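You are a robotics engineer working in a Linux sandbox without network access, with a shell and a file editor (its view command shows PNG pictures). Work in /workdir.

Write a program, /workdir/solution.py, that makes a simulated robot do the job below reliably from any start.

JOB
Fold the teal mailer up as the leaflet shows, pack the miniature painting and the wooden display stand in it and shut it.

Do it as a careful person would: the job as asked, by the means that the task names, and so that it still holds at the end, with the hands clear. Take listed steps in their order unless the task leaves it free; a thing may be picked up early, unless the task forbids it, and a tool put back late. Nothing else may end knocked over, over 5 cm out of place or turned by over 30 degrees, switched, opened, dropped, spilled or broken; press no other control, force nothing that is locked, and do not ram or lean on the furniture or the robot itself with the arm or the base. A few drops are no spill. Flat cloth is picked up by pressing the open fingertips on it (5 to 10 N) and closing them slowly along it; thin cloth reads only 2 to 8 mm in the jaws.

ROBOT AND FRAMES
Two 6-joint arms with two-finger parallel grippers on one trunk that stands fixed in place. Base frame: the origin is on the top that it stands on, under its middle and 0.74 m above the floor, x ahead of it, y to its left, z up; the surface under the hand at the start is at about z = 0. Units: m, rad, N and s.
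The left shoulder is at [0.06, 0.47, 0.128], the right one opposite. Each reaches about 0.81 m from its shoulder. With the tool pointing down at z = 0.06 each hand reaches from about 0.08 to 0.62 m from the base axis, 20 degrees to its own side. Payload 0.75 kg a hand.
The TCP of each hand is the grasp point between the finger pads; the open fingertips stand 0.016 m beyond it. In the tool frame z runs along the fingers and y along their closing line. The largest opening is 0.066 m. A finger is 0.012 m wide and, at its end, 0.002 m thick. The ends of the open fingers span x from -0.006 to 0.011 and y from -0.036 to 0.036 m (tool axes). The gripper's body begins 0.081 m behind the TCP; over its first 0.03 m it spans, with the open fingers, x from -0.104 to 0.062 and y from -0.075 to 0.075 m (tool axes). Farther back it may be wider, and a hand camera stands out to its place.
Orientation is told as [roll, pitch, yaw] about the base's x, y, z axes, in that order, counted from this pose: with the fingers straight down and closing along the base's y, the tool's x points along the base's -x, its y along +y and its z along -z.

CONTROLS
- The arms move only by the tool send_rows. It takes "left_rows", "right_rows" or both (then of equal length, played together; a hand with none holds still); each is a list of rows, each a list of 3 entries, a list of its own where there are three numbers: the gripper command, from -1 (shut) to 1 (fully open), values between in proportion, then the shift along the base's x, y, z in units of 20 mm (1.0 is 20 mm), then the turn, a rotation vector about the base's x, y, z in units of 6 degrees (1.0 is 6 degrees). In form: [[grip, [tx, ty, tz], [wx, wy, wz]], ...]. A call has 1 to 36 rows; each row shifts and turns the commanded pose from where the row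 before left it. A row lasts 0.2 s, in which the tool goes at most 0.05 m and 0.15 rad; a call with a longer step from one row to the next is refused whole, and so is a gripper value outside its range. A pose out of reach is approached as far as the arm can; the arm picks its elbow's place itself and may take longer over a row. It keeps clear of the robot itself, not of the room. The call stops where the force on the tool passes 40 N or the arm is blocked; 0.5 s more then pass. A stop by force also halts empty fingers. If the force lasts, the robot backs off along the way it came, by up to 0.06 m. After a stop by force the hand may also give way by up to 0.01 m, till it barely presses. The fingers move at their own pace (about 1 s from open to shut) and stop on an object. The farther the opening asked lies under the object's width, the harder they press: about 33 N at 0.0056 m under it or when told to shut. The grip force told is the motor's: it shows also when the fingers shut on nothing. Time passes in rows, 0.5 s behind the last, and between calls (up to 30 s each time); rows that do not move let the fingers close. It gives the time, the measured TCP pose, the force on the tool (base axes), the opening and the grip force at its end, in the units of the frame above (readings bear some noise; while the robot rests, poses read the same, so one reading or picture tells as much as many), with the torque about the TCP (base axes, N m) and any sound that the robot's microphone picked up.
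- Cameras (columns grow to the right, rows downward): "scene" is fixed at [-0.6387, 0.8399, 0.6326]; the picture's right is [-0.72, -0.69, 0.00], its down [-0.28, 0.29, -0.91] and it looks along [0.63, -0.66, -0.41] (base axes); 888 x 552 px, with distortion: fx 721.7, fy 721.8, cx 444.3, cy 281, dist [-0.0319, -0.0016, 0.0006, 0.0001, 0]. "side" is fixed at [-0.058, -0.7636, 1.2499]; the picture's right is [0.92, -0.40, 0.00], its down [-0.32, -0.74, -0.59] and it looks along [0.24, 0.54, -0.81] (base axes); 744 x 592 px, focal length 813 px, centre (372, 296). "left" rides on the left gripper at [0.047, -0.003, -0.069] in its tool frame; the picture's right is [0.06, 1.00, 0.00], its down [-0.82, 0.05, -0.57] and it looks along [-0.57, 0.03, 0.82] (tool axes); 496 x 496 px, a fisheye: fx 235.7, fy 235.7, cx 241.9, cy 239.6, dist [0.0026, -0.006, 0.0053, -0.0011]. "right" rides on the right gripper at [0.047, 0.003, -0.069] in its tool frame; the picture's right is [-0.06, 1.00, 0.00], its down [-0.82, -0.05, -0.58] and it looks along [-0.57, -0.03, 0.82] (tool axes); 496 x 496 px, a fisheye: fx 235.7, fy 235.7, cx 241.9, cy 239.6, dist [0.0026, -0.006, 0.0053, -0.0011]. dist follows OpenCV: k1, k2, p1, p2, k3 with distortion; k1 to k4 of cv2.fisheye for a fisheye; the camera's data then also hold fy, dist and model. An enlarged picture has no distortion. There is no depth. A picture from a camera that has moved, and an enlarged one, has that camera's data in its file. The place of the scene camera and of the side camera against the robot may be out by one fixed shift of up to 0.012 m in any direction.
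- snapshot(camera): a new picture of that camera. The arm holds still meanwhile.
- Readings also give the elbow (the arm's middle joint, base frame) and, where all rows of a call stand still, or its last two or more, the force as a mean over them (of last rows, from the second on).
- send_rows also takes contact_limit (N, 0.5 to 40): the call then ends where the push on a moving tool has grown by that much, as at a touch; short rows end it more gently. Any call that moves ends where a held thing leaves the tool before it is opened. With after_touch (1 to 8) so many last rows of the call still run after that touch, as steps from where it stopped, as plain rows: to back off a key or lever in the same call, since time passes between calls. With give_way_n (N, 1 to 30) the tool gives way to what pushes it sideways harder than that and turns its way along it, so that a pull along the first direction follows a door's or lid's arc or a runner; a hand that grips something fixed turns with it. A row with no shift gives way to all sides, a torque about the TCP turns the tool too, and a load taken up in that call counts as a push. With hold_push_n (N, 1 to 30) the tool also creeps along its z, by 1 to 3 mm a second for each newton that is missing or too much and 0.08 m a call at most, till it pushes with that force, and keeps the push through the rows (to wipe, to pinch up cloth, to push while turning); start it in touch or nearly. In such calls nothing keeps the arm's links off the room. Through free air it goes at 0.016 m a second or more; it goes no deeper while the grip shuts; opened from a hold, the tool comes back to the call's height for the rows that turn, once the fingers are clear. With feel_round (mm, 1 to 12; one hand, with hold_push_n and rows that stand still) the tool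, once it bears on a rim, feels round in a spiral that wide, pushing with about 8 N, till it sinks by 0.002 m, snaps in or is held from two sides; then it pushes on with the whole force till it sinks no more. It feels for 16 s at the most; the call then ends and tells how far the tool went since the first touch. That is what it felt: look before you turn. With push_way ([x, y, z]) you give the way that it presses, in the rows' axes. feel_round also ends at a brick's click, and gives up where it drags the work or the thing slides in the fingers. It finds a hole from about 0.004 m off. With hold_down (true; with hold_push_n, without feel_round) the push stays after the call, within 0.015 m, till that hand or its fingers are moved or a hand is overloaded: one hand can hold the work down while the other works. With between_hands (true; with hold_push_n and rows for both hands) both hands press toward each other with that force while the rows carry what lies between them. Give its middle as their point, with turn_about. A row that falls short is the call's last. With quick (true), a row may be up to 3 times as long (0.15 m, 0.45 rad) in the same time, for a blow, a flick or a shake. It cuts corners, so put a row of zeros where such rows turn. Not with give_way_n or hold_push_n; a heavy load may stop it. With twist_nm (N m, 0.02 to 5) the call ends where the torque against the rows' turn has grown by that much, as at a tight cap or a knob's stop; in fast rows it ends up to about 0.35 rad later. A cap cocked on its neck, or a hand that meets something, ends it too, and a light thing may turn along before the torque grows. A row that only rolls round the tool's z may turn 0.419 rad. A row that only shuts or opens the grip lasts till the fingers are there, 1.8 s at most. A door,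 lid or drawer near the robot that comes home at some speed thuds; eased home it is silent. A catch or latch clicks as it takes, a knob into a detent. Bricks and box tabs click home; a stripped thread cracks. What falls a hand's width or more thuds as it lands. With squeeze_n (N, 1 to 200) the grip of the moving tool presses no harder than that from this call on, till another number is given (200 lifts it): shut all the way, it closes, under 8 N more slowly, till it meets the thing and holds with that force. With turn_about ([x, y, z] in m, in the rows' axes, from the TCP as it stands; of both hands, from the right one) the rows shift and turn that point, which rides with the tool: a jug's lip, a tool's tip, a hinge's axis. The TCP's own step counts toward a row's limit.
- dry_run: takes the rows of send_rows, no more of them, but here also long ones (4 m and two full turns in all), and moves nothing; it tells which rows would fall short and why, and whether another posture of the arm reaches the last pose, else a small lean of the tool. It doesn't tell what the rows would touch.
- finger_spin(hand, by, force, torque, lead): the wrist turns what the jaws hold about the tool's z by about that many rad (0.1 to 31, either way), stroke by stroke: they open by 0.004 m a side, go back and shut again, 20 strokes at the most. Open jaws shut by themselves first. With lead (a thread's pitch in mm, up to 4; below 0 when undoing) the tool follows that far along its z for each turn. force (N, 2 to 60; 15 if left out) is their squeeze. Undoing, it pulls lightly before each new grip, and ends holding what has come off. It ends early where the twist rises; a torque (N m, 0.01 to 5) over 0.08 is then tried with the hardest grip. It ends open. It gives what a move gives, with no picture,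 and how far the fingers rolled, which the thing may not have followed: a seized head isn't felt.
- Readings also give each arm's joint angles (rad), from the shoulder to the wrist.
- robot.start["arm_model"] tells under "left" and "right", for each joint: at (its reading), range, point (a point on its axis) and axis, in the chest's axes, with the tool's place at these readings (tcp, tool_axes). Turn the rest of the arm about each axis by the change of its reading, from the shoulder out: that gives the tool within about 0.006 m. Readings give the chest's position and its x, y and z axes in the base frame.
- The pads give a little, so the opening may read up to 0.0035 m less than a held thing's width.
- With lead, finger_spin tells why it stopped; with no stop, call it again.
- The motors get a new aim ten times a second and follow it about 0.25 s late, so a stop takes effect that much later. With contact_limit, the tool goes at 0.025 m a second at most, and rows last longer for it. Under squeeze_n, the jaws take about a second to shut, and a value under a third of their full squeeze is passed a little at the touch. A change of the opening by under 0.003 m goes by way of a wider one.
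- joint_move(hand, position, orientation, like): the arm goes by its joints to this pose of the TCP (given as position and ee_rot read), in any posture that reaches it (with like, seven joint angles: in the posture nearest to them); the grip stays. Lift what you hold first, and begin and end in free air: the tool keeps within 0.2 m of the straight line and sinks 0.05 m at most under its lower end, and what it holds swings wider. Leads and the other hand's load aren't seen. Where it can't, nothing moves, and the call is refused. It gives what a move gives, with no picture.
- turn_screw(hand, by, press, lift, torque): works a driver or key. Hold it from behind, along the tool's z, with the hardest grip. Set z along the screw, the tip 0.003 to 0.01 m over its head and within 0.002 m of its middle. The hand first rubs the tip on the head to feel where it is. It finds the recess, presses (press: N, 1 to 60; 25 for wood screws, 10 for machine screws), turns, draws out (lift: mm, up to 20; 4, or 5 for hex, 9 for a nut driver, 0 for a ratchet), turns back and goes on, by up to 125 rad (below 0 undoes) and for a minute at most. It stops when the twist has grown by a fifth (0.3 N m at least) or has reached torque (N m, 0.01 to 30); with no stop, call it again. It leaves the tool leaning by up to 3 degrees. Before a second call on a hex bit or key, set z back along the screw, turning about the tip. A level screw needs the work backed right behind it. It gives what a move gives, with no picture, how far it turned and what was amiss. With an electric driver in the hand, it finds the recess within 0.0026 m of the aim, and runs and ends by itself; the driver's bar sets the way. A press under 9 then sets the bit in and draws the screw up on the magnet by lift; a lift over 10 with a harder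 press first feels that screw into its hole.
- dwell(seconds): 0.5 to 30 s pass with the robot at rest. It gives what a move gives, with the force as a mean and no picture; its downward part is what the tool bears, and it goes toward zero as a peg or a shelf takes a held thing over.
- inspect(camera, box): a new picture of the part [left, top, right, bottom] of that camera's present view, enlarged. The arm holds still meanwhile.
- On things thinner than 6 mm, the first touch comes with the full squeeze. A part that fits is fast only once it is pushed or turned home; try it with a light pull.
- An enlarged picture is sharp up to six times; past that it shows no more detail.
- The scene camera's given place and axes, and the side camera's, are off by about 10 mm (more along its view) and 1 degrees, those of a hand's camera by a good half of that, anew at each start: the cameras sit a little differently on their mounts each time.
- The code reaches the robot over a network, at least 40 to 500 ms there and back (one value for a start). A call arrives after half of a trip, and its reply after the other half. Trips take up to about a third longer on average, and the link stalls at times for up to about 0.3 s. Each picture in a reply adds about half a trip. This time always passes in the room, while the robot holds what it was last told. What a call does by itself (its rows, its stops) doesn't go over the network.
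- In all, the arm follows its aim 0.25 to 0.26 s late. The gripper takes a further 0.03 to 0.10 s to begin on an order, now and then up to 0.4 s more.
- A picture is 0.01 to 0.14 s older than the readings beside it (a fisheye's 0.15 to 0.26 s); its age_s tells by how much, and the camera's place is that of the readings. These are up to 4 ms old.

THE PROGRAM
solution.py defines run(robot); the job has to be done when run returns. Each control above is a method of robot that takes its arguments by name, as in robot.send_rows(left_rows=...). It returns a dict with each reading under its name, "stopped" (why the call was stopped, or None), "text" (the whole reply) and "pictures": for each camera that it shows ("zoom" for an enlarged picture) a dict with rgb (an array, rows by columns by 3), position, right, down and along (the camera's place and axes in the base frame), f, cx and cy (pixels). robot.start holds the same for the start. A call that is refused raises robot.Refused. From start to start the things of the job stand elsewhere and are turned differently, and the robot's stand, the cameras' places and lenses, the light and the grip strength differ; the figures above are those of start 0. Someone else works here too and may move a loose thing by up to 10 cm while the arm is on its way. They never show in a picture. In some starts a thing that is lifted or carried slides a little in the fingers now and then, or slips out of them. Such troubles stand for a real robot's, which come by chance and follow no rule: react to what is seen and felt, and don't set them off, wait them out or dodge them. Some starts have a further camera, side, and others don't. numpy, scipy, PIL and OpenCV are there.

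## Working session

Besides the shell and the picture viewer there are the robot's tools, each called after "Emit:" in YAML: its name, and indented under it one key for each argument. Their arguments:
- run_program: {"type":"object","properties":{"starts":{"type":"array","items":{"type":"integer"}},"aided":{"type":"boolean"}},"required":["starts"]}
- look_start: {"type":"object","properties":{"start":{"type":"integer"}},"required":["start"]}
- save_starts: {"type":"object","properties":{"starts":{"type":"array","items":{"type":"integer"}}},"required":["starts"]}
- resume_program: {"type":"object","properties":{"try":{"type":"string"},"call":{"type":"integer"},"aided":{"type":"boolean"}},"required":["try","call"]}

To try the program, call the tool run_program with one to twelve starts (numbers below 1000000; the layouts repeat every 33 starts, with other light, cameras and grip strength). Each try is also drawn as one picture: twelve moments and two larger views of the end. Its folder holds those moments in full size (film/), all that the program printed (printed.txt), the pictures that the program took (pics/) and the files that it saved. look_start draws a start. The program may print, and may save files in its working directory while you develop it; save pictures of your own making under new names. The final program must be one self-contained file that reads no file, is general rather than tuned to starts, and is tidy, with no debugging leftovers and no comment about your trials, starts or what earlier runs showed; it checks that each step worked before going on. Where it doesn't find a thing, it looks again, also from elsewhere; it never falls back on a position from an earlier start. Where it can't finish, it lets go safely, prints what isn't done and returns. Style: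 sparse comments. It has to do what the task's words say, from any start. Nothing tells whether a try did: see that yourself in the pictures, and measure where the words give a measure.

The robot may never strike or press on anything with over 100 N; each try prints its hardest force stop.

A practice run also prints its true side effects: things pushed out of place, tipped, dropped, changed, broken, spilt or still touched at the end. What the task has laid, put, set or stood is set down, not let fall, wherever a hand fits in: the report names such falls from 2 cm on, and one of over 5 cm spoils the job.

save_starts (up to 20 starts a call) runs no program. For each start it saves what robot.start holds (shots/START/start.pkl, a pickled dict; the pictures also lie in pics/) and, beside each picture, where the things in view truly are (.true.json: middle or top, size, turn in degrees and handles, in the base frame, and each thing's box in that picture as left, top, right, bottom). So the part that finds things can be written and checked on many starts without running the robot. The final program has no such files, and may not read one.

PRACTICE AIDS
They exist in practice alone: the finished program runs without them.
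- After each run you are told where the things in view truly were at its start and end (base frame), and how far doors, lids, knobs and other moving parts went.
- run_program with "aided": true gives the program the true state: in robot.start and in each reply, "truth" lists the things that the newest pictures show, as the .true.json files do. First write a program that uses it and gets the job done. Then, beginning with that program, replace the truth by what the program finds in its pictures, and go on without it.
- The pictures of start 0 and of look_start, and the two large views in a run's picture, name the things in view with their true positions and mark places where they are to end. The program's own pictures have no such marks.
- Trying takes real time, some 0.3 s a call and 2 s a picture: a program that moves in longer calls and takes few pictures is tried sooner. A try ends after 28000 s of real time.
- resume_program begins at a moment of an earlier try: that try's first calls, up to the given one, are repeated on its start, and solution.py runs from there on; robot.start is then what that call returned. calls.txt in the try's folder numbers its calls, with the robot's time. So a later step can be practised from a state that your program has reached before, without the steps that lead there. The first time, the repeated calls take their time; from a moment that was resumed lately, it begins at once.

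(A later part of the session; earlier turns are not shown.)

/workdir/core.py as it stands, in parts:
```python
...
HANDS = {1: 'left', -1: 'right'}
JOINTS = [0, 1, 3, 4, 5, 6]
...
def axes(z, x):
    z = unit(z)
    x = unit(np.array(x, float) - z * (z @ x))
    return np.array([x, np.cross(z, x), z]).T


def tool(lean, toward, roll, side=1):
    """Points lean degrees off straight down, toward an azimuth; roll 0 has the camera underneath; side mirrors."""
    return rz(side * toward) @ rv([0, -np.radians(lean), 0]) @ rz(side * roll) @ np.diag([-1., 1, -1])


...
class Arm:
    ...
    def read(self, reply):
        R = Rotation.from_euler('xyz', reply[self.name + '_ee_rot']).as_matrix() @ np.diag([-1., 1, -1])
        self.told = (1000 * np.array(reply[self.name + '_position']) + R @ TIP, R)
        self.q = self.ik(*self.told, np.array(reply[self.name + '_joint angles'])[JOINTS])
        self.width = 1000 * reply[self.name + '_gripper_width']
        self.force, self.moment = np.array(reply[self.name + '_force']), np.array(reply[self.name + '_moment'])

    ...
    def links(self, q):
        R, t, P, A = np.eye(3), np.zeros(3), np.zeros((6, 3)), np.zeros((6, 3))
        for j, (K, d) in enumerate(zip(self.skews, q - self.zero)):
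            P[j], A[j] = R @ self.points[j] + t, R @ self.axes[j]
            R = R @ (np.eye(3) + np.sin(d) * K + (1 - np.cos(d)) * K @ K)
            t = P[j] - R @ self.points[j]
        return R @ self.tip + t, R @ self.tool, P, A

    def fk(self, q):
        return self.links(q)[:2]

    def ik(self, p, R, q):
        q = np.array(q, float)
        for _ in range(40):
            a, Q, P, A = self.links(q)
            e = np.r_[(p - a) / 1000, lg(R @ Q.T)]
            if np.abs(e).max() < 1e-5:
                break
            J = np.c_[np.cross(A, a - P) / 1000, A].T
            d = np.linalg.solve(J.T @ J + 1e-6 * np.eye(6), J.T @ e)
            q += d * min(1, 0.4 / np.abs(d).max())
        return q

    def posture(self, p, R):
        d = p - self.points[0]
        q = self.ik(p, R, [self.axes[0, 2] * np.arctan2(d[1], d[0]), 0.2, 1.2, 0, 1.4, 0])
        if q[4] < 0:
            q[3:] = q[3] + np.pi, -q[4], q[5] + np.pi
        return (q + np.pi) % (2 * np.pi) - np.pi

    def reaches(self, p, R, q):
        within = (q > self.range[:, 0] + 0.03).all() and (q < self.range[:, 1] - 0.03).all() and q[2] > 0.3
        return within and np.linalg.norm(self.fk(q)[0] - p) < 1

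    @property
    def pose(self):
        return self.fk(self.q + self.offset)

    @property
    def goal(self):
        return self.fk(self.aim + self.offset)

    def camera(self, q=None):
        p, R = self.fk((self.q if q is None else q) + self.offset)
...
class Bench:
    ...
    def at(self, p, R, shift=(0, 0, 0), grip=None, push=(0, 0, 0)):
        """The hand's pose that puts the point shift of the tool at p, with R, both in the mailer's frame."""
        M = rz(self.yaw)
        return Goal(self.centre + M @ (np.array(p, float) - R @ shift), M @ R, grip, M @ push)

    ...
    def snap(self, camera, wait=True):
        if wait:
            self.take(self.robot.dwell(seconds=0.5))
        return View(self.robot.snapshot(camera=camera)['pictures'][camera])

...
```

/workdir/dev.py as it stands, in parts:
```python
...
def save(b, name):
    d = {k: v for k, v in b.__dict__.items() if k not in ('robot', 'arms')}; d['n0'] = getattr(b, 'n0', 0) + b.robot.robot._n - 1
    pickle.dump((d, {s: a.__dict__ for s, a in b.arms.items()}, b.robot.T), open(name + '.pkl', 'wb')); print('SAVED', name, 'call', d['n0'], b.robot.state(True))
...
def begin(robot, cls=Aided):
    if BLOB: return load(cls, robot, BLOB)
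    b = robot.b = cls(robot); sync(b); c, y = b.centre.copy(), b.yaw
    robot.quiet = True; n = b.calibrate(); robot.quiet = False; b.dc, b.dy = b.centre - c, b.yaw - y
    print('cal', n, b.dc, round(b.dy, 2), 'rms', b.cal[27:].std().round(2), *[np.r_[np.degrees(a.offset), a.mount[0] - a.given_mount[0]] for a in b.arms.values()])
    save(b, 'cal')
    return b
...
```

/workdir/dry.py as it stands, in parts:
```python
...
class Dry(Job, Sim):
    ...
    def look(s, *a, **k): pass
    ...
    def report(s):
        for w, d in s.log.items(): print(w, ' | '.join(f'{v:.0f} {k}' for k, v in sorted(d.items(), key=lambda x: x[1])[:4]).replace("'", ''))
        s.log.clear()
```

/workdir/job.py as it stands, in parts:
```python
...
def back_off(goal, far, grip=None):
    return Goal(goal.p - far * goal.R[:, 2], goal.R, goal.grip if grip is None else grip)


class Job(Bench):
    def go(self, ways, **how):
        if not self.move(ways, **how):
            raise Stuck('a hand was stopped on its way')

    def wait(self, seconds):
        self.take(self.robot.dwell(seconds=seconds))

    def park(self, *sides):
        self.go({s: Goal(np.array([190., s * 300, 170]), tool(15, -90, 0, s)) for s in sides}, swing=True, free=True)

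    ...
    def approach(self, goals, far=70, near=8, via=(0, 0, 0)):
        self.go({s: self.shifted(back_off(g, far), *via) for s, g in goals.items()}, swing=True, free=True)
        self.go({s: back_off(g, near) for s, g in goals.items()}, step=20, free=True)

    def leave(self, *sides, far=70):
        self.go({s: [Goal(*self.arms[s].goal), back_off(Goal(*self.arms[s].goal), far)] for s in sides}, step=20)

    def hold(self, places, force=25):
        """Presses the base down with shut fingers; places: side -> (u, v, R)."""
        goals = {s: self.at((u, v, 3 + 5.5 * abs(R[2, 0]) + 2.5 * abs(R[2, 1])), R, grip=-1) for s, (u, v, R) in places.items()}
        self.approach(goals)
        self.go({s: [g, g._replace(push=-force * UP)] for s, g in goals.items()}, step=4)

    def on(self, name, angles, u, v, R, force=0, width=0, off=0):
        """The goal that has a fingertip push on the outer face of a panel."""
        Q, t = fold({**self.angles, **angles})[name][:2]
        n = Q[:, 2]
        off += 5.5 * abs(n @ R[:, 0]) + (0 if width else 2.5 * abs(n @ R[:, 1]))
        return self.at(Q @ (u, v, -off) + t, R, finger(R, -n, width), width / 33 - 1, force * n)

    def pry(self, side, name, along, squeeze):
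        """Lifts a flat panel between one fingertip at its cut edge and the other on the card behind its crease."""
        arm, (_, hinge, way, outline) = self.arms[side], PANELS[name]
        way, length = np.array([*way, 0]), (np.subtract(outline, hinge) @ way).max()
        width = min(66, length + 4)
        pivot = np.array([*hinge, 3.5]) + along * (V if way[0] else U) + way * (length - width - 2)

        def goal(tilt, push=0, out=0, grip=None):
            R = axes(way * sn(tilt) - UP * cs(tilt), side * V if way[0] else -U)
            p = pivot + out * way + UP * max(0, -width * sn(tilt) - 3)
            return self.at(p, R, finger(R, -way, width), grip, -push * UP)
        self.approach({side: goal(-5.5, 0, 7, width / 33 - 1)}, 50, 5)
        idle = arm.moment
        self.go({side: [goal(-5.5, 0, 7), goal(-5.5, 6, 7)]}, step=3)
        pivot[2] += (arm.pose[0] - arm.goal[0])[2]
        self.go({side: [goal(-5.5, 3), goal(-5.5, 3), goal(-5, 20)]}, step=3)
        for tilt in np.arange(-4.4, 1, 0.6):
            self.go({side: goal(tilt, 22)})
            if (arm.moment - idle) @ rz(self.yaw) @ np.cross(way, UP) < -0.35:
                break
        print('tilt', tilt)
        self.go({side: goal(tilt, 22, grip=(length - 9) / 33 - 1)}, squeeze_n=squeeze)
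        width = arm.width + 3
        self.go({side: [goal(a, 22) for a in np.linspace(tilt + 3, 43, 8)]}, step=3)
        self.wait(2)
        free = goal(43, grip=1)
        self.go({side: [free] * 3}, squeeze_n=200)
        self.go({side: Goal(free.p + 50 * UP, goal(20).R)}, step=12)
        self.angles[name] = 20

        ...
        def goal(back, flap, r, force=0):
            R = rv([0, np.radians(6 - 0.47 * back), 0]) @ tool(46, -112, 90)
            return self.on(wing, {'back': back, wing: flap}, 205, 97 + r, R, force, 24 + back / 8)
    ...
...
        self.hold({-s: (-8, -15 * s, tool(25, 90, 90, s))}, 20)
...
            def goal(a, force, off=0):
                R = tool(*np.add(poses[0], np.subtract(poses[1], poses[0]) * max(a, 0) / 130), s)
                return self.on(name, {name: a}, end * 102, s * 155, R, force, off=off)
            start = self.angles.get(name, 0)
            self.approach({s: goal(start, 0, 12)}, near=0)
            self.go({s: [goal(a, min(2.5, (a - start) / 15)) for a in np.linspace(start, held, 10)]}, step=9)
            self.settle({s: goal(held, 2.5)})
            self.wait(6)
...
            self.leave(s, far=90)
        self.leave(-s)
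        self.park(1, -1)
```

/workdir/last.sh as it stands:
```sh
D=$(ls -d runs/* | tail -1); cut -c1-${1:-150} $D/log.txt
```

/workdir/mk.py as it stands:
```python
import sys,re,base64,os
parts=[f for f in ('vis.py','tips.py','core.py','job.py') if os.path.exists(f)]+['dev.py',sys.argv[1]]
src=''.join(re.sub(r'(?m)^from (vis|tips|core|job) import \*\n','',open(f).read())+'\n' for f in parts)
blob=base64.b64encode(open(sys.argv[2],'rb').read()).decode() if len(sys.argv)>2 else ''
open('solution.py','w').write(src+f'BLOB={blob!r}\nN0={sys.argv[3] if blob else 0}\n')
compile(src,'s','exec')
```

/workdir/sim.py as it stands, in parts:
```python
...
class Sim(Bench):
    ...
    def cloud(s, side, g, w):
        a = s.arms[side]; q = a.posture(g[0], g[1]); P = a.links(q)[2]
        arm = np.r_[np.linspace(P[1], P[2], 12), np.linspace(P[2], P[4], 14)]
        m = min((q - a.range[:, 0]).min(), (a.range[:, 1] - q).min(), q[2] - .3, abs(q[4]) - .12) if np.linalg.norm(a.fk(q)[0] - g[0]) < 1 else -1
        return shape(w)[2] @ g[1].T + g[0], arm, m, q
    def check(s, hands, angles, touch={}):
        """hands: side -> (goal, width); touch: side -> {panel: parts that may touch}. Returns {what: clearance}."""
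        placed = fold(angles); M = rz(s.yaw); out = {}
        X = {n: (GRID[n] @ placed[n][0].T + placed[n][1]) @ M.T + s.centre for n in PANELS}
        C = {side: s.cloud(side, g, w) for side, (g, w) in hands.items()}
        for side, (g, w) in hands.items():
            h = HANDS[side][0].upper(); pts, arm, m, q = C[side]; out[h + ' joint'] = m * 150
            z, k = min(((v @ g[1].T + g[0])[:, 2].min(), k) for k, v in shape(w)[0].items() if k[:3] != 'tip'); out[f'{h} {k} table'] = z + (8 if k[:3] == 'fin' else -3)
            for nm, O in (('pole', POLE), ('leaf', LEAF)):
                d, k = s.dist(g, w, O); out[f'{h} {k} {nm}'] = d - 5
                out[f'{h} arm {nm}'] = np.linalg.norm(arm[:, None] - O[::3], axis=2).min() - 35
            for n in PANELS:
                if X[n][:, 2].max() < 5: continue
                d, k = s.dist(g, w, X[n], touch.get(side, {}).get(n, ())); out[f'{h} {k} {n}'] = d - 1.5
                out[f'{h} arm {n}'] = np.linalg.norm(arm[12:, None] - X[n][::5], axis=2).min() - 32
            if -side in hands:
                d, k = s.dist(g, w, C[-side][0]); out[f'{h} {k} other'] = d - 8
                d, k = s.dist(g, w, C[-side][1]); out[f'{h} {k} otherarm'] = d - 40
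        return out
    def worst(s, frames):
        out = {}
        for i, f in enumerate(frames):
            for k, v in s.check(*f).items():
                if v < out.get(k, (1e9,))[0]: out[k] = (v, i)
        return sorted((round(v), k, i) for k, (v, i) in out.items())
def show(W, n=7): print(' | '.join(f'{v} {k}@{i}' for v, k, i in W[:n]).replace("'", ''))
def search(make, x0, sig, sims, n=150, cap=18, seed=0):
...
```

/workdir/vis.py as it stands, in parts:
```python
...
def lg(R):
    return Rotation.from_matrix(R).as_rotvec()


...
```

```bash
cd /workdir; sh last.sh 150
```

```text
tilt -2.6
SAVED lid call 46 B=30 lw=27 M=218,38,2,4,t0
SAVED drag call 52 B=27 lw=26 M=239,3,2,3,t0
SAVED back call 64 B=71 Lid=1 lw=23 M=239,3,2,3,t0
45 L[-107 70 54] e[-1 0 0] F[-1 4 1] w66  
46 L[-101 70 9] e[1 0 1] F[0 -1 2] w66  
47 L[-101 71 4] e[1 1 0] F[-1 2 11] w66  
48 L[-101 70 4] e[-6 0 0] F[-1 4 26] w66  
49 L[-101 70 3] e[-6 0 0] F[-1 3 23] w66  
50 L[-101 70 3] e[-6 0 0] F[0 2 24] w66  
51 L[-101 70 2] e[-6 0 0] F[-2 3 24] w66  
52 L[-101 70 2] e[-6 0 0] F[-3 5 24] w66  
tilt -2.6
53 L[-99 70 2] e[-4 0 0] F[-3 3 28] w60  
54 L[-89 69 26] e[-4 -1 0] F[-3 3 24] w60 F=45 
56 L[-90 69 28] e[-5 -1 2] F[-4 3 5] w65 F=20 
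57 L[-85 71 74] e[0 1 -1] F[2 -6 0] w66 M=242,3,2,2,t0 
58 L[-35 297 170] e[0 -1 0] F[2 -2 1] w66  
SAVED pry call 78 F=20 B=71 Lid=1 lw=23 M=242,3,2,2,t0
SAVED front call 91 F=78 B=71 Lid=1 lfe=-1 lw=23 rfe=-1 M=242,3,2,2,t0
72 R[-10 -46 65] e[-2 -1 -2] F[-3 -4 0] w0  
73 R[-8 -18 13] e[0 0 1] F[-2 -3 0] w0  
74 R[-8 -15 3] e[0 0 -1] F[-1 -6 26] w0 M=242,4,2,2,t0 
75 L[93 205 83] e[1 -1 0] F[-2 1 0] w0  
76 L[104 206 75] e[0 -1 0] F[-3 1 1] w0  
77 L[96 156 29] e[0 1 0] F[-3 2 1] w0  
78 L[48 70 47] e[4 1 0] F[-2 4 2] w0 B=69 lbe=144 
79 L[45 68 47] e[1 -2 0] F[0 2 1] w0 lbe=143 
80 L[45 68 47] e[1 -2 0] F[1 0 1] w0  
81 L[44 70 45] e[-1 0 -2] F[2 -2 1] w0 lbe=141 
82 dwell lbe=140
83 L[39 132 49] e[1 0 0] F[-1 0 -4] w0 B=65 lbe=82 
84 L[32 203 104] e[1 0 1] F[3 -3 -1] w0  
85 L[-85 196 80] e[1 -1 1] F[1 -1 1] w0  
86 L[-105 206 79] e[1 -1 2] F[0 -3 2] w0  
           ~~~~~~~~~^^^^^^^^^^^^^
  File "solution.py", line 457, in move
    plans = {s: self.arms[s].plan(way if isinstance(way, list) else [way], step, swing) for s, way in ways.items()}
                ~~~~~~~~~~~~~~~~~^^^^^^^^^^^^^^^^^^^^^^^^^^^^^^^^^^^^^^^^^^^^^^^^^^^^^^
  File "solution.py", line 413, in plan
    raise Stuck(f'the {self.name} hand does not reach {p1.round()}')
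<run_path>.Stuck: the left hand does not reach [144. 155.  32.]
```

```bash
cd /workdir; ls runs | tail -2; python3 - <<'E'
from dry import *
s=Dry(242,3,2); s.angles={'back':68,'front':78,('wing',1):23}
for sd in (1,-1):
  name=('frontear',sd)
  for a in (0,45,90,140):
    poses=[(50, -78, -80), (45, -97, -80)]
    R = tool(*np.add(poses[0], np.subtract(poses[1], poses[0]) * a / 130), sd)
    g=s.on(name,{name:a},-102,sd*155,R)
    print(sd,a,g.p,np.degrees(s.arms[sd].posture(g.p,g.R)))
E
cat job.py | sed -n 1,200p | tail -75
```

```text
037_start23
038_start23
1 0 [155.4 155.1  34.7] [ 71.7  -8.4 158.5 170.6  20.2 106. ]
1 45 [193.5 146.   42.7] [ 56.7  -6.2 151.4 117.9  21.6 142.4]
1 90 [213.2 110.8  46.6] [ 54.1   0.4 140.5  93.7  24.6 160.2]
1 140 [201.7  72.3  43.9] [ 58.    6.  131.9  81.1  26.2 170.4]
-1 0 [ 166.2 -154.7   34.7] [ 64.4  -7.4 157.3 147.1  22.2 120.7]
-1 45 [ 203.6 -143.1   42.7] [ 52.1  -3.9 148.7 105.7  26.  148. ]
-1 90 [ 220.8 -106.6   46.6] [ 51.4   2.6 137.5  86.9  28.9 162. ]
-1 140 [206.7 -68.9  43.9] [ 56.    7.8 129.3  76.5  30.4 170.5]
    def swing_lid(self, held, seconds):
        """Takes the left wing between the fingers and swings the lid and the back wall up by it."""
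        wing, start = ('wing', 1), self.angles.get('back', 0)

        def goal(back, flap, r, force=0):
            R = rv([0, np.radians(6 - 0.47 * back), 0]) @ tool(46, -112, 90)
            return self.on(wing, {'back': back, wing: flap}, 205, 97 + r, R, force, 24 + back / 8)
        self.approach({1: goal(start, 10, 62)}, near=0)
        self.go({1: [goal(start, 18, 42), goal(start, 30, 28, 1)]
                 + [goal(a, 36, 25, 2 + a / 60) for a in np.linspace(start + 5, held + 2, 8)]}, step=8)
        self.wait(seconds)
        self.angles['back'] = end = KEPT * held - 5
        self.go({1: [goal(a, 20, 30) for a in np.linspace(held, end, 4)] + [goal(end, 10, 70)]}, step=12)
        self.leave(1)

    def lift_lid(self):
        self.pry(1, ('wing', 1), 205, 13)
        self.park(1)
        self.look()
        self.hold({-1: (max(-25, 140 - self.centre[0]), 0, tool(8, 90, 0))})
        self.swing_lid(72, 3)
        self.leave(-1)
        self.park(1, -1)

    def drag(self, centre, yaw):
        places = {s: (10, s * 70, tool(35, -90, 0, s)) for s in HANDS}
        self.hold(places, 7)
        way, ways = unit(centre - self.centre), {s: [] for s in HANDS}
        poses = np.linspace([*self.centre, self.yaw], [*centre, yaw], 7)[1:]
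        for *self.centre, self.yaw in poses:
            for s, (u, v, R) in places.items():
                ways[s].append(self.at((u, v, 6), R)._replace(push=2 * way - 7 * UP))
        self.centre = np.array(centre)
        self.go(ways, step=10)
        self.leave(1, -1)
        self.park(1, -1)

    def fold_back_wall(self, held=132):
        self.hold({-1: (-46, -19, tool(48, 23, -94))}, 28)
        self.swing_lid(held, 8)
        self.leave(-1)
        self.park(1, -1)

    def fold_front_wall(self, held=132):
        self.hold({-1: (6, 20, tool(20, 90, 95))})

        def goal(a, force, r=54, width=0):
            k = np.clip((a - 20) / 110, 0, 1)
            return self.on('front', {'front': a}, -66.5 - r, 65, tool(50 + 12 * k, -50 + 8 * k, 5), force, width)
        start = self.angles['front']
        self.approach({1: goal(7, 0, 85)}, 50, 0)
        self.go({1: [goal(8, 0, 58)] + [goal(a, min(9, 2 + (a - start) / 8)) for a in np.linspace(start, held, 10)]}, step=7)
        self.settle({1: goal(held, 9)})
        self.wait(8)
        self.angles['front'] = KEPT * held
        self.go({1: [goal(a, max(0, (a - KEPT * held) / 5)) for a in np.linspace(held, KEPT * held - 10, 5)]}, step=10)
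        self.leave(1, -1)
        self.park(1, -1)

    def fold_ears(self, s, held=140):
        self.hold({-s: (-8, -15 * s, tool(25, 90, 90, s))}, 20)
        for name, end, poses in ((('backear', s), 1, [(49, -98, -88), (57, -72, -88)]), (('frontear', s), -1, [(50, -78, -80), (45, -97, -80)])):
            def goal(a, force, off=0):
                R = tool(*np.add(poses[0], np.subtract(poses[1], poses[0]) * max(a, 0) / 130), s)
                return self.on(name, {name: a}, end * 102, s * 155, R, force, off=off)
            start = self.angles.get(name, 0)
            self.approach({s: goal(start, 0, 12)}, near=0)
            self.go({s: [goal(a, min(2.5, (a - start) / 15)) for a in np.linspace(start, held, 10)]}, step=9)
            self.settle({s: goal(held, 2.5)})
            self.wait(6)
            self.angles[name] = KEPT * held
            self.go({s: [goal(a, 0) for a in np.linspace(held, KEPT * held - 15, 4)]}, step=12)
            self.leave(s, far=90)
        self.leave(-s)
        self.park(1, -1)
```

```bash
cd /workdir; python3 - <<'E'
s=open('sim.py').read()
s=s.replace("a = s.arms[side]; q = a.posture(g[0], g[1]); P = a.links(q)[2]","a = s.arms[side]; pv = getattr(s, 'prev', None)\n        q = a.ik(g[0], g[1], pv[side]) if pv and side in pv else a.posture(g[0], g[1]); P = a.links(q)[2]\n        if pv is not None: pv[side] = q")
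s=s.replace("q[2] - .3, abs(q[4]) - .12)","q[2] - .3, q[4] - .05)").replace("= m * 150","= m * 60")
s=s.replace("""        out = {}
        for i, f in enumerate(frames):""","""        out = {}; s.prev = {}
        for i, f in enumerate(frames):""")
open('sim.py','w').write(s)
E
cat > d1.py <<'E'
from sim import *
def Wf(s,hu,hv,hl,ht,hr,pl,pt,pr,pl2,pt2,pr2,ear,sd):
    F=[]; H=s.at((hu,hv*sd,4),tool(hl,ht*sd,hr*sd)); e=('frontear' if ear<0 else 'backear',int(sd))
    for a in (0,35,70,105,140):
        k=a/140; A={'back':68,'front':76,('backear',1):80,e:a,('wing',1):23}; R=tool(pl+(pl2-pl)*k,sd*(pt+(pt2-pt)*k),(pr+(pr2-pr)*k)*sd)
        F.append(({-sd:(H,0),sd:(s.at(on(e,A,ear*(66.5+36),sd*155,3),R),0)},A,{sd:{e:('tip','fin')}}))
    return F
S=[Sim(240,0,0)]
for r in (0,-50,50):
  search(Wf,[-8,-15,25,90,90,42,-85,r,40,-100,r,-1,1],[0,0,0,0,0,6,10,20,6,10,20,0,0],S,90)
show(S[0].worst(Wf(S[0],-8,-15,25,90,90,49,-98,-88,57,-70,-88,1,1)))
search(Wf,[-8,-15,25,90,90,49,-98,-60,55,-70,-60,1,1],[0,0,0,0,0,6,10,20,6,10,20,0,0],S,90)
E
python3 d1.py | cut -c1-200
```

```text
[  -8.  -15.   25.   90.   90.   42.  -90.    8.   40. -100.    3.   -1.    1.] -1
18 L joint@0 | 19 R dummy front@0 | 20 R rail (frontear, -1)@0 | 25 L tip+1 front@4 | 27 R fin+1 table@0 | 28 L fin+1 (backear, 1)@4 | 29 R fish back@0
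[  -8.  -15.   25.   90.   90.   42.  -91.  -40.   36. -105.  -32.   -1.    1.] -6
18 L tip-1 front@4 | 19 L joint@0 | 19 R dummy front@0 | 20 R rail (frontear, -1)@0 | 22 L tip+1 (backear, 1)@3 | 27 L fish (backear, 1)@4 | 27 R fin+1 table@0
[  -8.  -15.   25.   90.   90.   41.  -91.   50.   39. -100.   55.   -1.    1.] -1
18 L joint@0 | 18 L tip+1 (backear, 1)@3 | 18 L tip-1 front@4 | 19 R dummy front@0 | 20 L dummy (wing, 1)@2 | 20 R rail (frontear, -1)@0 | 26 L rail (wing, 1)@4
5 L fish (wing, 1)@4 | 19 R dummy front@0 | 20 L rail (wing, 1)@0 | 20 R rail (frontear, -1)@0 | 22 L dummy (frontear, 1)@4 | 23 L joint@4 | 24 L tip+1 back@4
[ -8. -15.  25.  90.  90.  51. -91. -73.  57. -73. -65.   1.   1.] -6
17 L fin+1 (wing, 1)@4 | 17 L rail (frontear, 1)@4 | 18 L joint@0 | 19 R dummy front@0 | 20 R rail (frontear, -1)@0 | 22 L rail (wing, 1)@3 | 22 L tip-1 back@4
```

```bash
cd /workdir; python3 - <<'E'
s=open('job.py').read()
s=s.replace("[(49, -98, -88), (57, -72, -88)]","[(51, -91, -73), (57, -73, -65)]").replace("[(50, -78, -80), (45, -97, -80)]","[(41, -90, 5), (40, -100, 5)]").replace("max(a, 0) / 130","max(a, 0) / 140")
s=s.replace("def pry(self, side, name, along, squeeze):","def pry(self, side, name, along, squeeze, camera):").replace("side * V if way[0] else -U)\n","camera)\n").replace("205, 13)","205, 13, -U)")
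s=s.replace("        self.go({side: [goal(-5.5, 3), goal(-5.5, 3), goal(-5, 20)]}, step=3)\n","        self.go({side: [goal(-5.5, 0, 7), goal(-5.5, 1)]}, step=3)\n        self.go({side: goal(-5, 20)})\n")
s+='''
    def straddle(self, s, front, rear=None, push=(0, 0), lean=48):
        """The goal that has the two fingertips at these (v, z) across a side wall, or shut at the first."""
        gap = np.subtract(rear or front, front)
        lean = np.degrees(np.arctan2(-gap[1], gap[0])) if rear else lean
        v, z = front + gap / 2
        return self.at((0, s * v, z), tool(lean, -90, -90, s), (0, 0, 0), np.hypot(*gap) / 33 - 1, (0, s * push[0], push[1]))
'''
open('job.py','w').write(s)
E
cat > t16.py <<'E'
def side(b, s):
    b.hold({-s: (0, -40 * s, tool(14, 90, 90, s))}, 26)
    g = lambda *a, **k: b.straddle(s, *a, **k)
    b.approach({s: g((252, 6))}, 50, 0)
    for way in ([g((228, 6)), g((218, 38), push=(0, 1)), g((194, 62), push=(-1, 1))], [g((172, 42), push=(-2, 1)), g((161, 40), push=(-2, 2))],
                [g((144, 56), push=(-3, 2)), g((128, 63), push=(-4, 1)), g((113, 63), push=(-5, 0))],
                [g((100, 79), (116, 62), (-4, 0)), g((80, 88), (113, 58), (-4, -1))], [g((70, 72), (111.5, 54), (-2, -3))]):
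        b.go({s: way}, step=7)
    b.leave(-s); b.park(-s)
    for way in ([g((69, 48), (111.5, 45), (0, -5))], [g((78, 28), (111.5, 28), (0, -5))], [g((90, 25), (111, 25), (0, -3))], [g((101, 25), (109, 25), (0, -3))], [g((105, 25), (105.1, 25), (0, -8))]):
        b.go({s: way}, step=5)
    b.wait(2); b.snap('scene', False)
    b.go({s: [g((90, 25), (120, 25))] * 4 + [g((90, 100), (120, 100))]}, step=15)
def main(robot):
    b = begin(robot); robot.quiet = True
    for s in HANDS:
        b.pry(s, ('inner', s), 0, 15, U); b.park(s); b.look()
    save(b, 'inner')
    b.fold_ears(1); b.look(); b.fold_ears(-1); b.look(); save(b, 'ears'); robot.quiet = False
    side(b, 1)
E
cat > d2.py <<'E'
from dry import *
exec(open('t16.py').read())
s=Dry(242,3,2); s.angles={'back':68,'front':77,('wing',1):23}; s.checking=False; s.park(1,-1); s.checking=True; s.wait=lambda t:0; s.snap=lambda *a:0
for h in HANDS: s.pry(h, ('inner', h), 0, 15, U); s.park(h)
s.fold_ears(1); s.fold_ears(-1); s.report(); side(s,1); s.report()
E
python3 d2.py 2>&1 | grep -v tilt | cut -c1-170
```

```text
Traceback (most recent call last):
  File "/workdir/d2.py", line 5, in <module>
    s.fold_ears(1); s.fold_ears(-1); s.report(); side(s,1); s.report()
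    ~~~~~~~~~~~^^^
  File "/workdir/job.py", line 148, in fold_ears
    self.leave(s, far=90)
    ~~~~~~~~~~^^^^^^^^^^^
  File "/workdir/job.py", line 30, in leave
    self.go({s: [Goal(*self.arms[s].goal), back_off(Goal(*self.arms[s].goal), far)] for s in sides}, step=20)
    ~~~~~~~^^^^^^^^^^^^^^^^^^^^^^^^^^^^^^^^^^^^^^^^^^^^^^^^^^^^^^^^^^^^^^^^^^^^^^^^^^^^^^^^^^^^^^^^^^^^^^^^^^
  File "/workdir/job.py", line 13, in go
    if not self.move(ways, **how):
           ~~~~~~~~~^^^^^^^^^^^^^
  File "/workdir/dry.py", line 9, in move
    plans = {h: s.arms[h].plan(w if isinstance(w, list) else [w], step, swing) for h, w in ways.items()}
                ~~~~~~~~~~~~~~^^^^^^^^^^^^^^^^^^^^^^^^^^^^^^^^^^^^^^^^^^^^^^^^
  File "/workdir/core.py", line 133, in plan
    raise Stuck(f'the {self.name} hand does not reach {p1.round()}')
core.Stuck: the left hand does not reach [266. 208. 104.]
```

```bash
cd /workdir; python3 - <<'E'
from dry import *
s=Dry(242,3,2); s.angles={'back':68,'front':78,('wing',1):23}
for sd in (1,-1):
  name=('backear',sd)
  for a in (0,65,140):
    poses=[(51, -91, -73), (57, -73, -65)]
    R = tool(*np.add(poses[0], np.subtract(poses[1], poses[0]) * a / 140), sd)
    g=s.on(name,{name:a},102,sd*155,R)
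    print(sd,a,*[np.degrees(s.arms[sd].posture(*back_off(g,f)[:2])).round() for f in (0,50,90)])
for F in ((252,6,48),(194,62,48),(113,63,48),(95,70,42),(90,45,4)):
    g=s.at((0,F[0],F[1]),tool(F[2],-90,-90,1)); print(F,*[np.degrees(s.arms[1].posture(*back_off(g,f)[:2])).round() for f in (0,50)])
E
```

```text
1 0 [ 29.  11. 133.  85.  42. 156.] [ 22.   3. 135.  75.  48. 162.] [ 16.  -3. 136.  68.  53. 167.]
1 65 [ 41.   3. 142. 109.  33. 153.] [ 35.  -8. 146.  93.  35. 166.] [ 28. -16. 148.  80.  41. 176.]
1 140 [ 54.  10. 136. 145.  25. 138.] [ 51.  -1. 143. 135.  24. 146.] [ 48. -11. 147. 120.  22. 160.]
-1 0 [ 29.  14. 127.  80.  45. 159.] [ 22.   7. 129.  72.  51. 164.] [ 17.   2. 130.  65.  56. 167.]
-1 65 [ 40.   6. 138. 101.  36. 157.] [ 33.  -4. 142.  88.  39. 167.] [ 26. -11. 143.  78.  45. 174.]
-1 140 [ 52.  12. 132. 133.  27. 145.] [ 48.   2. 139. 122.  26. 154.] [ 45.  -7. 144. 110.  27. 165.]
(252, 6, 48) [ 19.   0. 158.  89.  44. 120.] [  6. -12. 158.  69.  52. 134.]
(194, 62, 48) [ 34. -10. 150.  81.  37. 150.] [ 25. -21. 150.  65.  47. 161.]
(113, 63, 48) [ 49.  -1. 139.  87.  28. 155.] [ 43. -11. 141.  72.  33. 168.]
(95, 70, 42) [  53.   -0.  131.   63.   25. -178.] [  49.  -10.  133.   52.   32. -168.]
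(90, 45, 4) [  64.   15.  103.    2.   58. -115.] [  64.   11.   99.    2.   67. -115.]
```

```bash
cd /workdir; python3 - <<'E'
from dry import *
s=Dry(242,3,2)
for sd in (1,-1):
  for F in ((200,110,15),(180,74,15),(180,74,20),(150,72,20),(105,66,25),(90,59,18),(90,45,4)):
    g=s.at((0,sd*F[0],F[1]),tool(F[2],-90,-90,sd)); print(F,np.degrees(s.arms[sd].posture(*g[:2])).round()[3:],end=' ')
  print()
  for F in ((210,0,0),(210,20,22),(190,70,0),(210,20,43)):
    g=s.at((0,sd*F[0],F[1]),tool(F[2],90,90,sd)); print(F,np.degrees(s.arms[sd].posture(*g[:2])).round()[3:],end=' ')
  print()
E
```

```text
(200, 110, 15) [  11.   56. -132.] (180, 74, 15) [  11.   48. -131.] (180, 74, 20) [  17.   43. -137.] (150, 72, 20) [  16.   43. -133.] (105, 66, 25) [  21.   37. -135.] (90, 59, 18) [  12.   44. -124.] (90, 45, 4) [   2.   58. -115.] 
(210, 0, 0) [  -0.   47. -122.] (210, 20, 22) [ -10.   73. -111.] (190, 70, 0) [  -0.   62. -120.] (210, 20, 43) [ -15.   94. -107.] 
(200, 110, 15) [  12.   57. -138.] (180, 74, 15) [  13.   49. -138.] (180, 74, 20) [  19.   45. -144.] (150, 72, 20) [  18.   44. -140.] (105, 66, 25) [  23.   39. -142.] (90, 59, 18) [  13.   45. -130.] (90, 45, 4) [   2.   59. -119.] 
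(210, 0, 0) [  -0.   48. -127.] (210, 20, 22) [ -11.   73. -115.] (190, 70, 0) [  -0.   62. -125.] (210, 20, 43) [ -17.   94. -111.] 
```

```bash
cd /workdir; python3 - <<'E'
s=open('job.py').read()
s=s.replace("[(51, -91, -73), (57, -73, -65)]","[(51, -91, -62), (57, -73, -52)]").replace("self.leave(s, far=90)","self.leave(s, far=80)")
a=s.index("    def straddle(")
s=s[:a]+'''    def straddle(self, s, front, rear, push=(0, 0), u=0):
        """The goal that has the two fingertips at these (v, z) across a side wall."""
        gap = np.subtract(rear, front)
        v, z = front + gap / 2
        R = tool(np.degrees(np.arctan2(-gap[1], gap[0])), -90, -90, s)
        return self.at((u, s * v, z), R, (0, 0, 0), np.hypot(*gap) / 33 - 1, (0, s * push[0], push[1]))

    def raise_side(self, s):
        def goal(v, z, inward=0, up=0):
            return self.at((0, s * v, z), tool(48, -90, 0, s), grip=-1, push=(0, -s * inward, up))
        self.approach({s: goal(252, 7)}, 50, 0)
        self.go({s: [goal(228, 7), goal(220, 38, 0, 1), goal(196, 62, 1, 1), goal(175, 42, 2, 1), goal(164, 40, 2, 2),
                     goal(147, 55, 3, 2), goal(131, 61, 4, 1), goal(114, 60, 5)]}, step=7)
        self.wait(5)
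        self.go({s: [goal(135, 60, 1), goal(165, 50), goal(215, 85)]}, step=14)
'''
open('job.py','w').write(s)
E
cat > t16.py <<'E'
def side(b, s):
    b.hold({-s: (0, -40 * s, tool(14, 90, 90, s))}, 26)
    b.raise_side(s); save(b, 'raised')
    g = lambda *a, **k: b.straddle(s, *a, **k)
    b.approach({s: g((172, 80), (214, 64))}, 10, 0, (0, 20 * s, 0))
    for way in ([g((128, 80), (170, 64), (-2, 0)), g((100, 80), (142, 63), (-3, -1))], [g((84, 75), (125, 57), (-3, -2))], [g((70, 66), (112, 52), (-2, -3))]):
        b.go({s: way}, step=7)
    b.leave(-s); b.park(-s)
    for way in ([g((69, 48), (111.5, 45), (0, -5))], [g((78, 28), (111.5, 28), (0, -5))], [g((90, 25), (111, 25), (0, -3))], [g((101, 25), (109, 25), (0, -3))], [g((105, 25), (105.1, 25), (0, -8))]):
        b.go({s: way}, step=5)
    b.wait(2)
    b.go({s: [g((90, 25), (120, 25))] * 4 + [g((90, 100), (120, 100))]}, step=15)
def main(robot):
    b = begin(robot); robot.quiet = True
    for s in HANDS:
        b.pry(s, ('inner', s), 0, 15, U); b.park(s); b.look()
    save(b, 'inner')
    b.fold_ears(1); b.look(); b.fold_ears(-1); b.look(); save(b, 'ears'); robot.quiet = False
    side(b, 1)
E
sed -i 's/s.wait=lambda t:0;/s.wait=lambda t:0; save=lambda *a:0;/' d2.py;  python3 d2.py 2>&1 | grep -v tilt | cut -c1-170
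```

```text
Traceback (most recent call last):
  File "/workdir/d2.py", line 5, in <module>
    s.fold_ears(1); s.fold_ears(-1); s.report(); side(s,1); s.report()
    ~~~~~~~~~~~^^^
  File "/workdir/job.py", line 142, in fold_ears
    self.approach({s: goal(start, 0, 12)}, near=0)
    ~~~~~~~~~~~~~^^^^^^^^^^^^^^^^^^^^^^^^^^^^^^^^^
  File "/workdir/job.py", line 26, in approach
    self.go({s: self.shifted(back_off(g, far), *via) for s, g in goals.items()}, swing=True, free=True)
    ~~~~~~~^^^^^^^^^^^^^^^^^^^^^^^^^^^^^^^^^^^^^^^^^^^^^^^^^^^^^^^^^^^^^^^^^^^^^^^^^^^^^^^^^^^^^^^^^^^^
  File "/workdir/job.py", line 13, in go
    if not self.move(ways, **how):
           ~~~~~~~~~^^^^^^^^^^^^^
  File "/workdir/dry.py", line 9, in move
    plans = {h: s.arms[h].plan(w if isinstance(w, list) else [w], step, swing) for h, w in ways.items()}
                ~~~~~~~~~~~~~~^^^^^^^^^^^^^^^^^^^^^^^^^^^^^^^^^^^^^^^^^^^^^^^^
  File "/workdir/core.py", line 133, in plan
    raise Stuck(f'the {self.name} hand does not reach {p1.round()}')
core.Stuck: the left hand does not reach [333. 216.  71.]
```

```bash
cd /workdir; python3 - <<'E'
from dry import *
s=Dry(242,3,2); s.angles={'back':68,'front':78,('wing',1):23}
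name=('backear',1)
for r in (-100,-88,-73,-62,-40,0):
    print(r,*[np.degrees(s.arms[1].posture(*back_off(s.on(name,{name:a},102,155,tool(l,t,r,1),off=12*(a==0)),f)[:2])).round()[5] for a,l,t,f in ((0,51,-91,70),(0,51,-91,0),(65,54,-82,80),(140,57,-73,0))])
E
cat > d1.py <<'E'
from sim import *
def Wf(s,hu,hv,hl,ht,hr,pl,pt,pr,pl2,pt2,pr2,ear,sd):
    F=[]; H=s.at((hu,hv*sd,4),tool(hl,ht*sd,hr*sd)); e=('frontear' if ear<0 else 'backear',int(sd))
    for a,f in ((0,70),(0,0),(35,0),(70,0),(105,0),(140,0),(65,80)):
        k=a/140; A={'back':68,'front':76,e:a,('wing',1):23}; R=tool(pl+(pl2-pl)*k,sd*(pt+(pt2-pt)*k),(pr+(pr2-pr)*k)*sd)
        F.append(({-sd:(H,0),sd:(s.at(on(e,A,ear*(66.5+36),sd*155,3)-f*R[:,2],R),0)},A,{sd:{e:('tip','fin')}}))
    return F
S=[Sim(240,0,0)]
for r in (-100,0,60):
  search(Wf,[-8,-15,25,90,90,52,-91,r,55,-70,r,1,1],[0,0,0,0,0,6,10,20,6,10,20,0,0],S,70)
E
python3 d1.py | cut -c1-200
```

```text
-100 137.0 128.0 141.0 102.0
-88 149.0 140.0 154.0 114.0
-73 164.0 156.0 169.0 129.0
-62 175.0 167.0 -180.0 141.0
-40 -162.0 -171.0 -157.0 163.0
0 -122.0 -130.0 -117.0 -156.0
[  -8.  -15.   25.   90.   90.   53. -103.  -92.   55.  -66.  -74.    1.    1.] -39
13 L rail (frontear, 1)@5 | 16 L fish (wing, 1)@5 | 18 L joint@5 | 19 R dummy front@0 | 20 R rail (frontear, -1)@0 | 23 L rail (wing, 1)@2 | 23 L tip-1 back@5
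[  -8.  -15.   25.   90.   90.   53. -100.    5.   60.  -66.   23.    1.    1.] -22
15 L joint@5 | 16 L rail (wing, 1)@5 | 19 R dummy front@0 | 20 R rail (frontear, -1)@0 | 23 L fin+1 (wing, 1)@4 | 24 L tip-1 back@5 | 27 L tip+1 lid@5
[ -8. -15.  25.  90.  90.  51. -95.  69.  63. -69.  84.   1.   1.] -11
18 L dummy (wing, 1)@5 | 18 L rail (wing, 1)@1 | 19 R dummy front@0 | 20 L joint@5 | 20 L rail table@5 | 20 R rail (frontear, -1)@0 | 24 L tip-1 back@5
```

```bash
cd /workdir; sed -i 's/\[(51, -91, -62), (57, -73, -52)\]/[(53, -100, 5), (60, -66, 28)]/' job.py; python3 d2.py 2>&1 | grep -v tilt | cut -c1-170; python3 mk.py t16.py runs/038_start23/front.pkl 91
```

```text
fold_ears:143 -2 L rail (frontear, 1) | 4 L rail (backear, 1) | 8 L joint
fold_ears:147 -2 L rail (frontear, 1) | 4 L rail (backear, 1) | 8 L joint
fold_ears:136 -2 L rail (frontear, 1) | 4 L rail (backear, 1)
fold_ears:142 -2 L rail (frontear, 1) | 4 L rail (backear, 1) | 7 R rail leaf
fold_ears:148 -2 L rail (frontear, 1) | 4 L rail (backear, 1)
fold_ears:149 -2 L rail (frontear, 1) | 4 L rail (backear, 1)
side:8 6 L tip-1 (frontear, 1) | 11 L tip-1 (backear, 1)
```

```bash
cd /workdir; sed -i 's/self.hold({-s: (-8, -15 \* s, tool(25, 90, 90, s))}, 20)/self.hold({-s: (-5, -10 * s, tool(16, 90, 90, s))}, 20)/' job.py; sed -i 's/    b = begin(robot); robot.quiet = True/    b = begin(robot); robot.quiet = True; b.look(); print(robot.state(True))/' t16.py; python3 mk.py t16.py runs/038_start23/front.pkl 91
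```

```text
(no output)
```

Emit:
resume_program:
  try: "038_start23"
  call: 91
  aided: true

```text
start 23: the program ran to its end; ended at 300 s after 35 calls; force stops 0; side effects: mailer is still touched; picture: runs/039_start23/film.png
truly, at the start (base frame, m): teal mailer middle [0.217, 0.042, 0.002], turned -84.0 degrees; miniature painting middle [0.35, 0.441, 0.008], turned 47.0 degrees; teal mailer inside top [0.221, 0.042, 0.003], turned -84.0 degrees; wooden display stand middle [0.066, -0.298, 0.008], turned -8.0 degrees; teal mailer right back ear middle [0.326, -0.083, 0.002], turned to 0.0 degrees (shut 90.0, open 0.0); teal mailer right lid wing middle [0.423, -0.059, 0.002], turned to 0.0 degrees (shut 90.0, open 0.0); teal mailer right outer wall middle [0.23, -0.098, 0.002], turned to 0.0 degrees (shut 90.0, open 0.0); teal mailer right wall top middle [0.233, -0.132, 0.002], turned to 0.0 degrees (shut 90.0, open 0.0); teal mailer back wall middle [0.314, 0.051, 0.002], turned to -0.0 degrees (shut 90.0, open 0.0); teal mailer right inner wall middle [0.237, -0.166, 0.002], turned to 0.0 degrees (shut 90.0, open 0.0); orange colour block middle [0.338, -0.24, 0.008], turned -7.0 degrees; teal mailer lid middle [0.41, 0.06, 0.002], turned to -0.0 degrees (shut 90.0, open 0.0); teal mailer right front ear middle [0.133, -0.102, 0.002], turned to -0.0 degrees (shut 90.0, open 0.0); teal mailer left back ear middle [0.3, 0.185, 0.002], turned to 0.0 degrees (shut 90.0, open 0.0); teal mailer tuck flap middle [0.503, 0.069, 0.002], turned to -0.0 degrees (shut 90.0, open 0.0); teal mailer left outer wall middle [0.203, 0.181, 0.002], turned to 0.0 degrees (shut 90.0, open 0.0)
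truly, at the end (base frame, m): teal mailer middle [0.242, 0.005, 0.002], turned -86.0 degrees; miniature painting middle [0.35, 0.441, 0.008], turned 47.0 degrees; teal mailer inside top [0.246, 0.005, 0.003], turned -86.0 degrees; wooden display stand middle [0.066, -0.298, 0.008], turned -8.0 degrees; teal mailer left back ear middle [0.31, 0.144, 0.03], turned to 0.1 degrees (shut 90.0, open 0.0); teal mailer front wall middle [0.17, 0.0, 0.032], turned to 78.2 degrees (shut 90.0, open 0.0); teal mailer back wall middle [0.319, 0.01, 0.031], turned to 70.5 degrees (shut 90.0, open 0.0); teal mailer left lid wing middle [0.336, 0.13, 0.127], turned to 21.2 degrees (shut 90.0, open 0.0); teal mailer left wall top middle [0.231, 0.179, 0.002], turned to -0.0 degrees (shut 90.0, open 0.0); teal mailer left outer wall middle [0.233, 0.145, 0.002], turned to 0.0 degrees (shut 90.0, open 0.0); teal mailer left inner wall middle [0.229, 0.212, 0.012], turned to 20.6 degrees (shut 90.0, open 0.0); teal mailer right outer wall middle [0.251, -0.135, 0.002], turned to 0.1 degrees (shut 90.0, open 0.0); teal mailer right front ear middle [0.178, -0.134, 0.031], turned to -1.2 degrees (shut 90.0, open 0.0); teal mailer right back ear middle [0.327, -0.125, 0.03], turned to -0.0 degrees (shut 90.0, open 0.0); teal mailer lid middle [0.351, 0.012, 0.122], turned to 0.5 degrees (shut 90.0, open 0.0); teal mailer left front ear middle [0.161, 0.135, 0.031], turned to -1.2 degrees (shut 90.0, open 0.0)
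truly, parts that move: teal mailer right back ear turns from 90 (shut) to 0 (open) degrees: 0 at the start, 0 to 0 on the way, -0 at the end; teal mailer right lid wing turns from 90 (shut) to 0 (open) degrees: 0 at the start, 0 to 0.1 on the way, 0 at the end; teal mailer right outer wall turns from 90 (shut) to 0 (open) degrees: 0 at the start, -0.1 to 0.2 on the way, 0.1 at the end; teal mailer right wall top turns from 90 (shut) to 0 (open) degrees: 0 at the start, -0.3 to 0.9 on the way, -0 at the end; teal mailer back wall turns from 90 (shut) to 0 (open) degrees: -0 at the start, -0.1 to 131.7 on the way, 70.5 at the end; teal mailer right inner wall turns from 90 (shut) to 0 (open) degrees: 0 at the start, 0 to 45.6 on the way, 20.8 at the end; teal mailer lid turns from 90 (shut) to 0 (open) degrees: -0 at the start, -0.8 to 8 on the way, 0.5 at the end; teal mailer right front ear turns from 90 (shut) to 0 (open) degrees: -0 at the start, -6 to -0 on the way, -1.2 at the end
```

```bash
cd /workdir; sh last.sh 170
```

```text
F=78 B=71 Lid=1 lfe=-1 lw=21 rfe=-1 M=241,5,2,4,t0
tilt -2.6
tilt -2.6
SAVED inner call 121 F=78 B=70 lfe=-1 li=21 lw=21 rfe=-1 ri=21 M=242,5,2,4,t0
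           ~~~~~~~~~^^^^^^^^^^^^^
  File "solution.py", line 457, in move
    plans = {s: self.arms[s].plan(way if isinstance(way, list) else [way], step, swing) for s, way in ways.items()}
                ~~~~~~~~~~~~~~~~~^^^^^^^^^^^^^^^^^^^^^^^^^^^^^^^^^^^^^^^^^^^^^^^^^^^^^^
  File "solution.py", line 413, in plan
    raise Stuck(f'the {self.name} hand does not reach {p1.round()}')
<run_path>.Stuck: the left hand does not reach [283.  78.  47.]
```

```bash
cd /workdir; python3 - <<'E'
s=open('core.py').read()
a=s.index("    def ik(self"); b=s.index("    @property\n    def pose")
s=s[:a]+'''    def ik(self, p, R, q, bounded=True):
        """Where a joint comes to its end, the tip keeps its place and the tool's direction gives."""
        q = np.array(q, float)
        low, high = self.range.T + self.offset + [[0.07, 0.07, 0.3, 0.07, 0.07, 0.07], [-0.07] * 6] if bounded else (-9, 9)
        for _ in range(40):
            q = np.clip(q, low, high)
            a, Q, P, A = self.links(q)
            e, J = np.r_[p - a, 20 * lg(R @ Q.T)], np.c_[np.cross(A, a - P), 20 * A].T
            for _ in range(2):
                d = np.linalg.solve(J.T @ J + 0.01 * np.eye(6), J.T @ e)
                J[:, (q <= low) & (d < 0) | (q >= high) & (d > 0)] = 0
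            if np.abs(d).max() < 2e-5:
                break
            q += d * min(1, 0.4 / np.abs(d).max())
        return np.clip(q, low, high)

    def posture(self, p, R):
        d = p - self.points[0]
        q = self.ik(p, R, [self.axes[0, 2] * np.arctan2(d[1], d[0]), 0.2, 1.2, 0, 1.4, 0], False)
        if q[4] < 0:
            q[3:] = q[3] + np.pi, -q[4], q[5] + np.pi
        return self.ik(p, R, (q + np.pi) % (2 * np.pi) - np.pi)

    def reaches(self, p, R, q):
        a, A = self.fk(q)
        return np.linalg.norm(a - p) < 3 and np.linalg.norm(lg(A @ R.T)) < 0.3

'''+s[b:]
s=s.replace("np.array(reply[self.name + '_joint angles'])[JOINTS])","np.array(reply[self.name + '_joint angles'])[JOINTS], False)")
open('core.py','w').write(s)
s=open('sim.py').read()
s=s.replace("a.ik(g[0], g[1], pv[side])","a.ik(g[0], g[1], pv[side], False)").replace("= m * 60","= (m - .05) * 70")
open('sim.py','w').write(s)
s=open('job.py').read()
s=s.replace("[(53, -100, 5), (60, -66, 28)]","[(53, -103, 5), (54, -78, 20)]").replace("def fold_ears(self, s, held=140)","def fold_ears(self, s, held=134)")
open('job.py','w').write(s)
s=open('t16.py').read()
s=s.replace("""    for s in HANDS:
        b.pry(s, ('inner', s), 0, 15, U); b.park(s); b.look()
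    save(b, 'inner')
""","")
open('t16.py','w').write(s)
E
python3 d2.py 2>&1 | grep -v tilt | cut -c1-170; python3 mk.py t16.py runs/039_start23/inner.pkl 121
```

```text
fold_ears:143 0 L rail (wing, 1) | 3 R rail (wing, -1) | 6 L rail (frontear, 1) | 10 L rail (backear, 1)
fold_ears:147 0 L rail (wing, 1) | 3 R rail (wing, -1) | 6 L rail (frontear, 1) | 10 L rail (backear, 1)
fold_ears:142 3 R rail leaf | 6 L rail (frontear, 1) | 10 L rail (backear, 1) | 11 L joint
fold_ears:136 6 L rail (frontear, 1) | 10 L rail (backear, 1)
fold_ears:148 6 L rail (frontear, 1) | 10 L rail (backear, 1)
fold_ears:149 6 L rail (frontear, 1) | 10 L rail (backear, 1)
side:8 6 L tip-1 (frontear, 1) | 11 L tip-1 (backear, 1)
```

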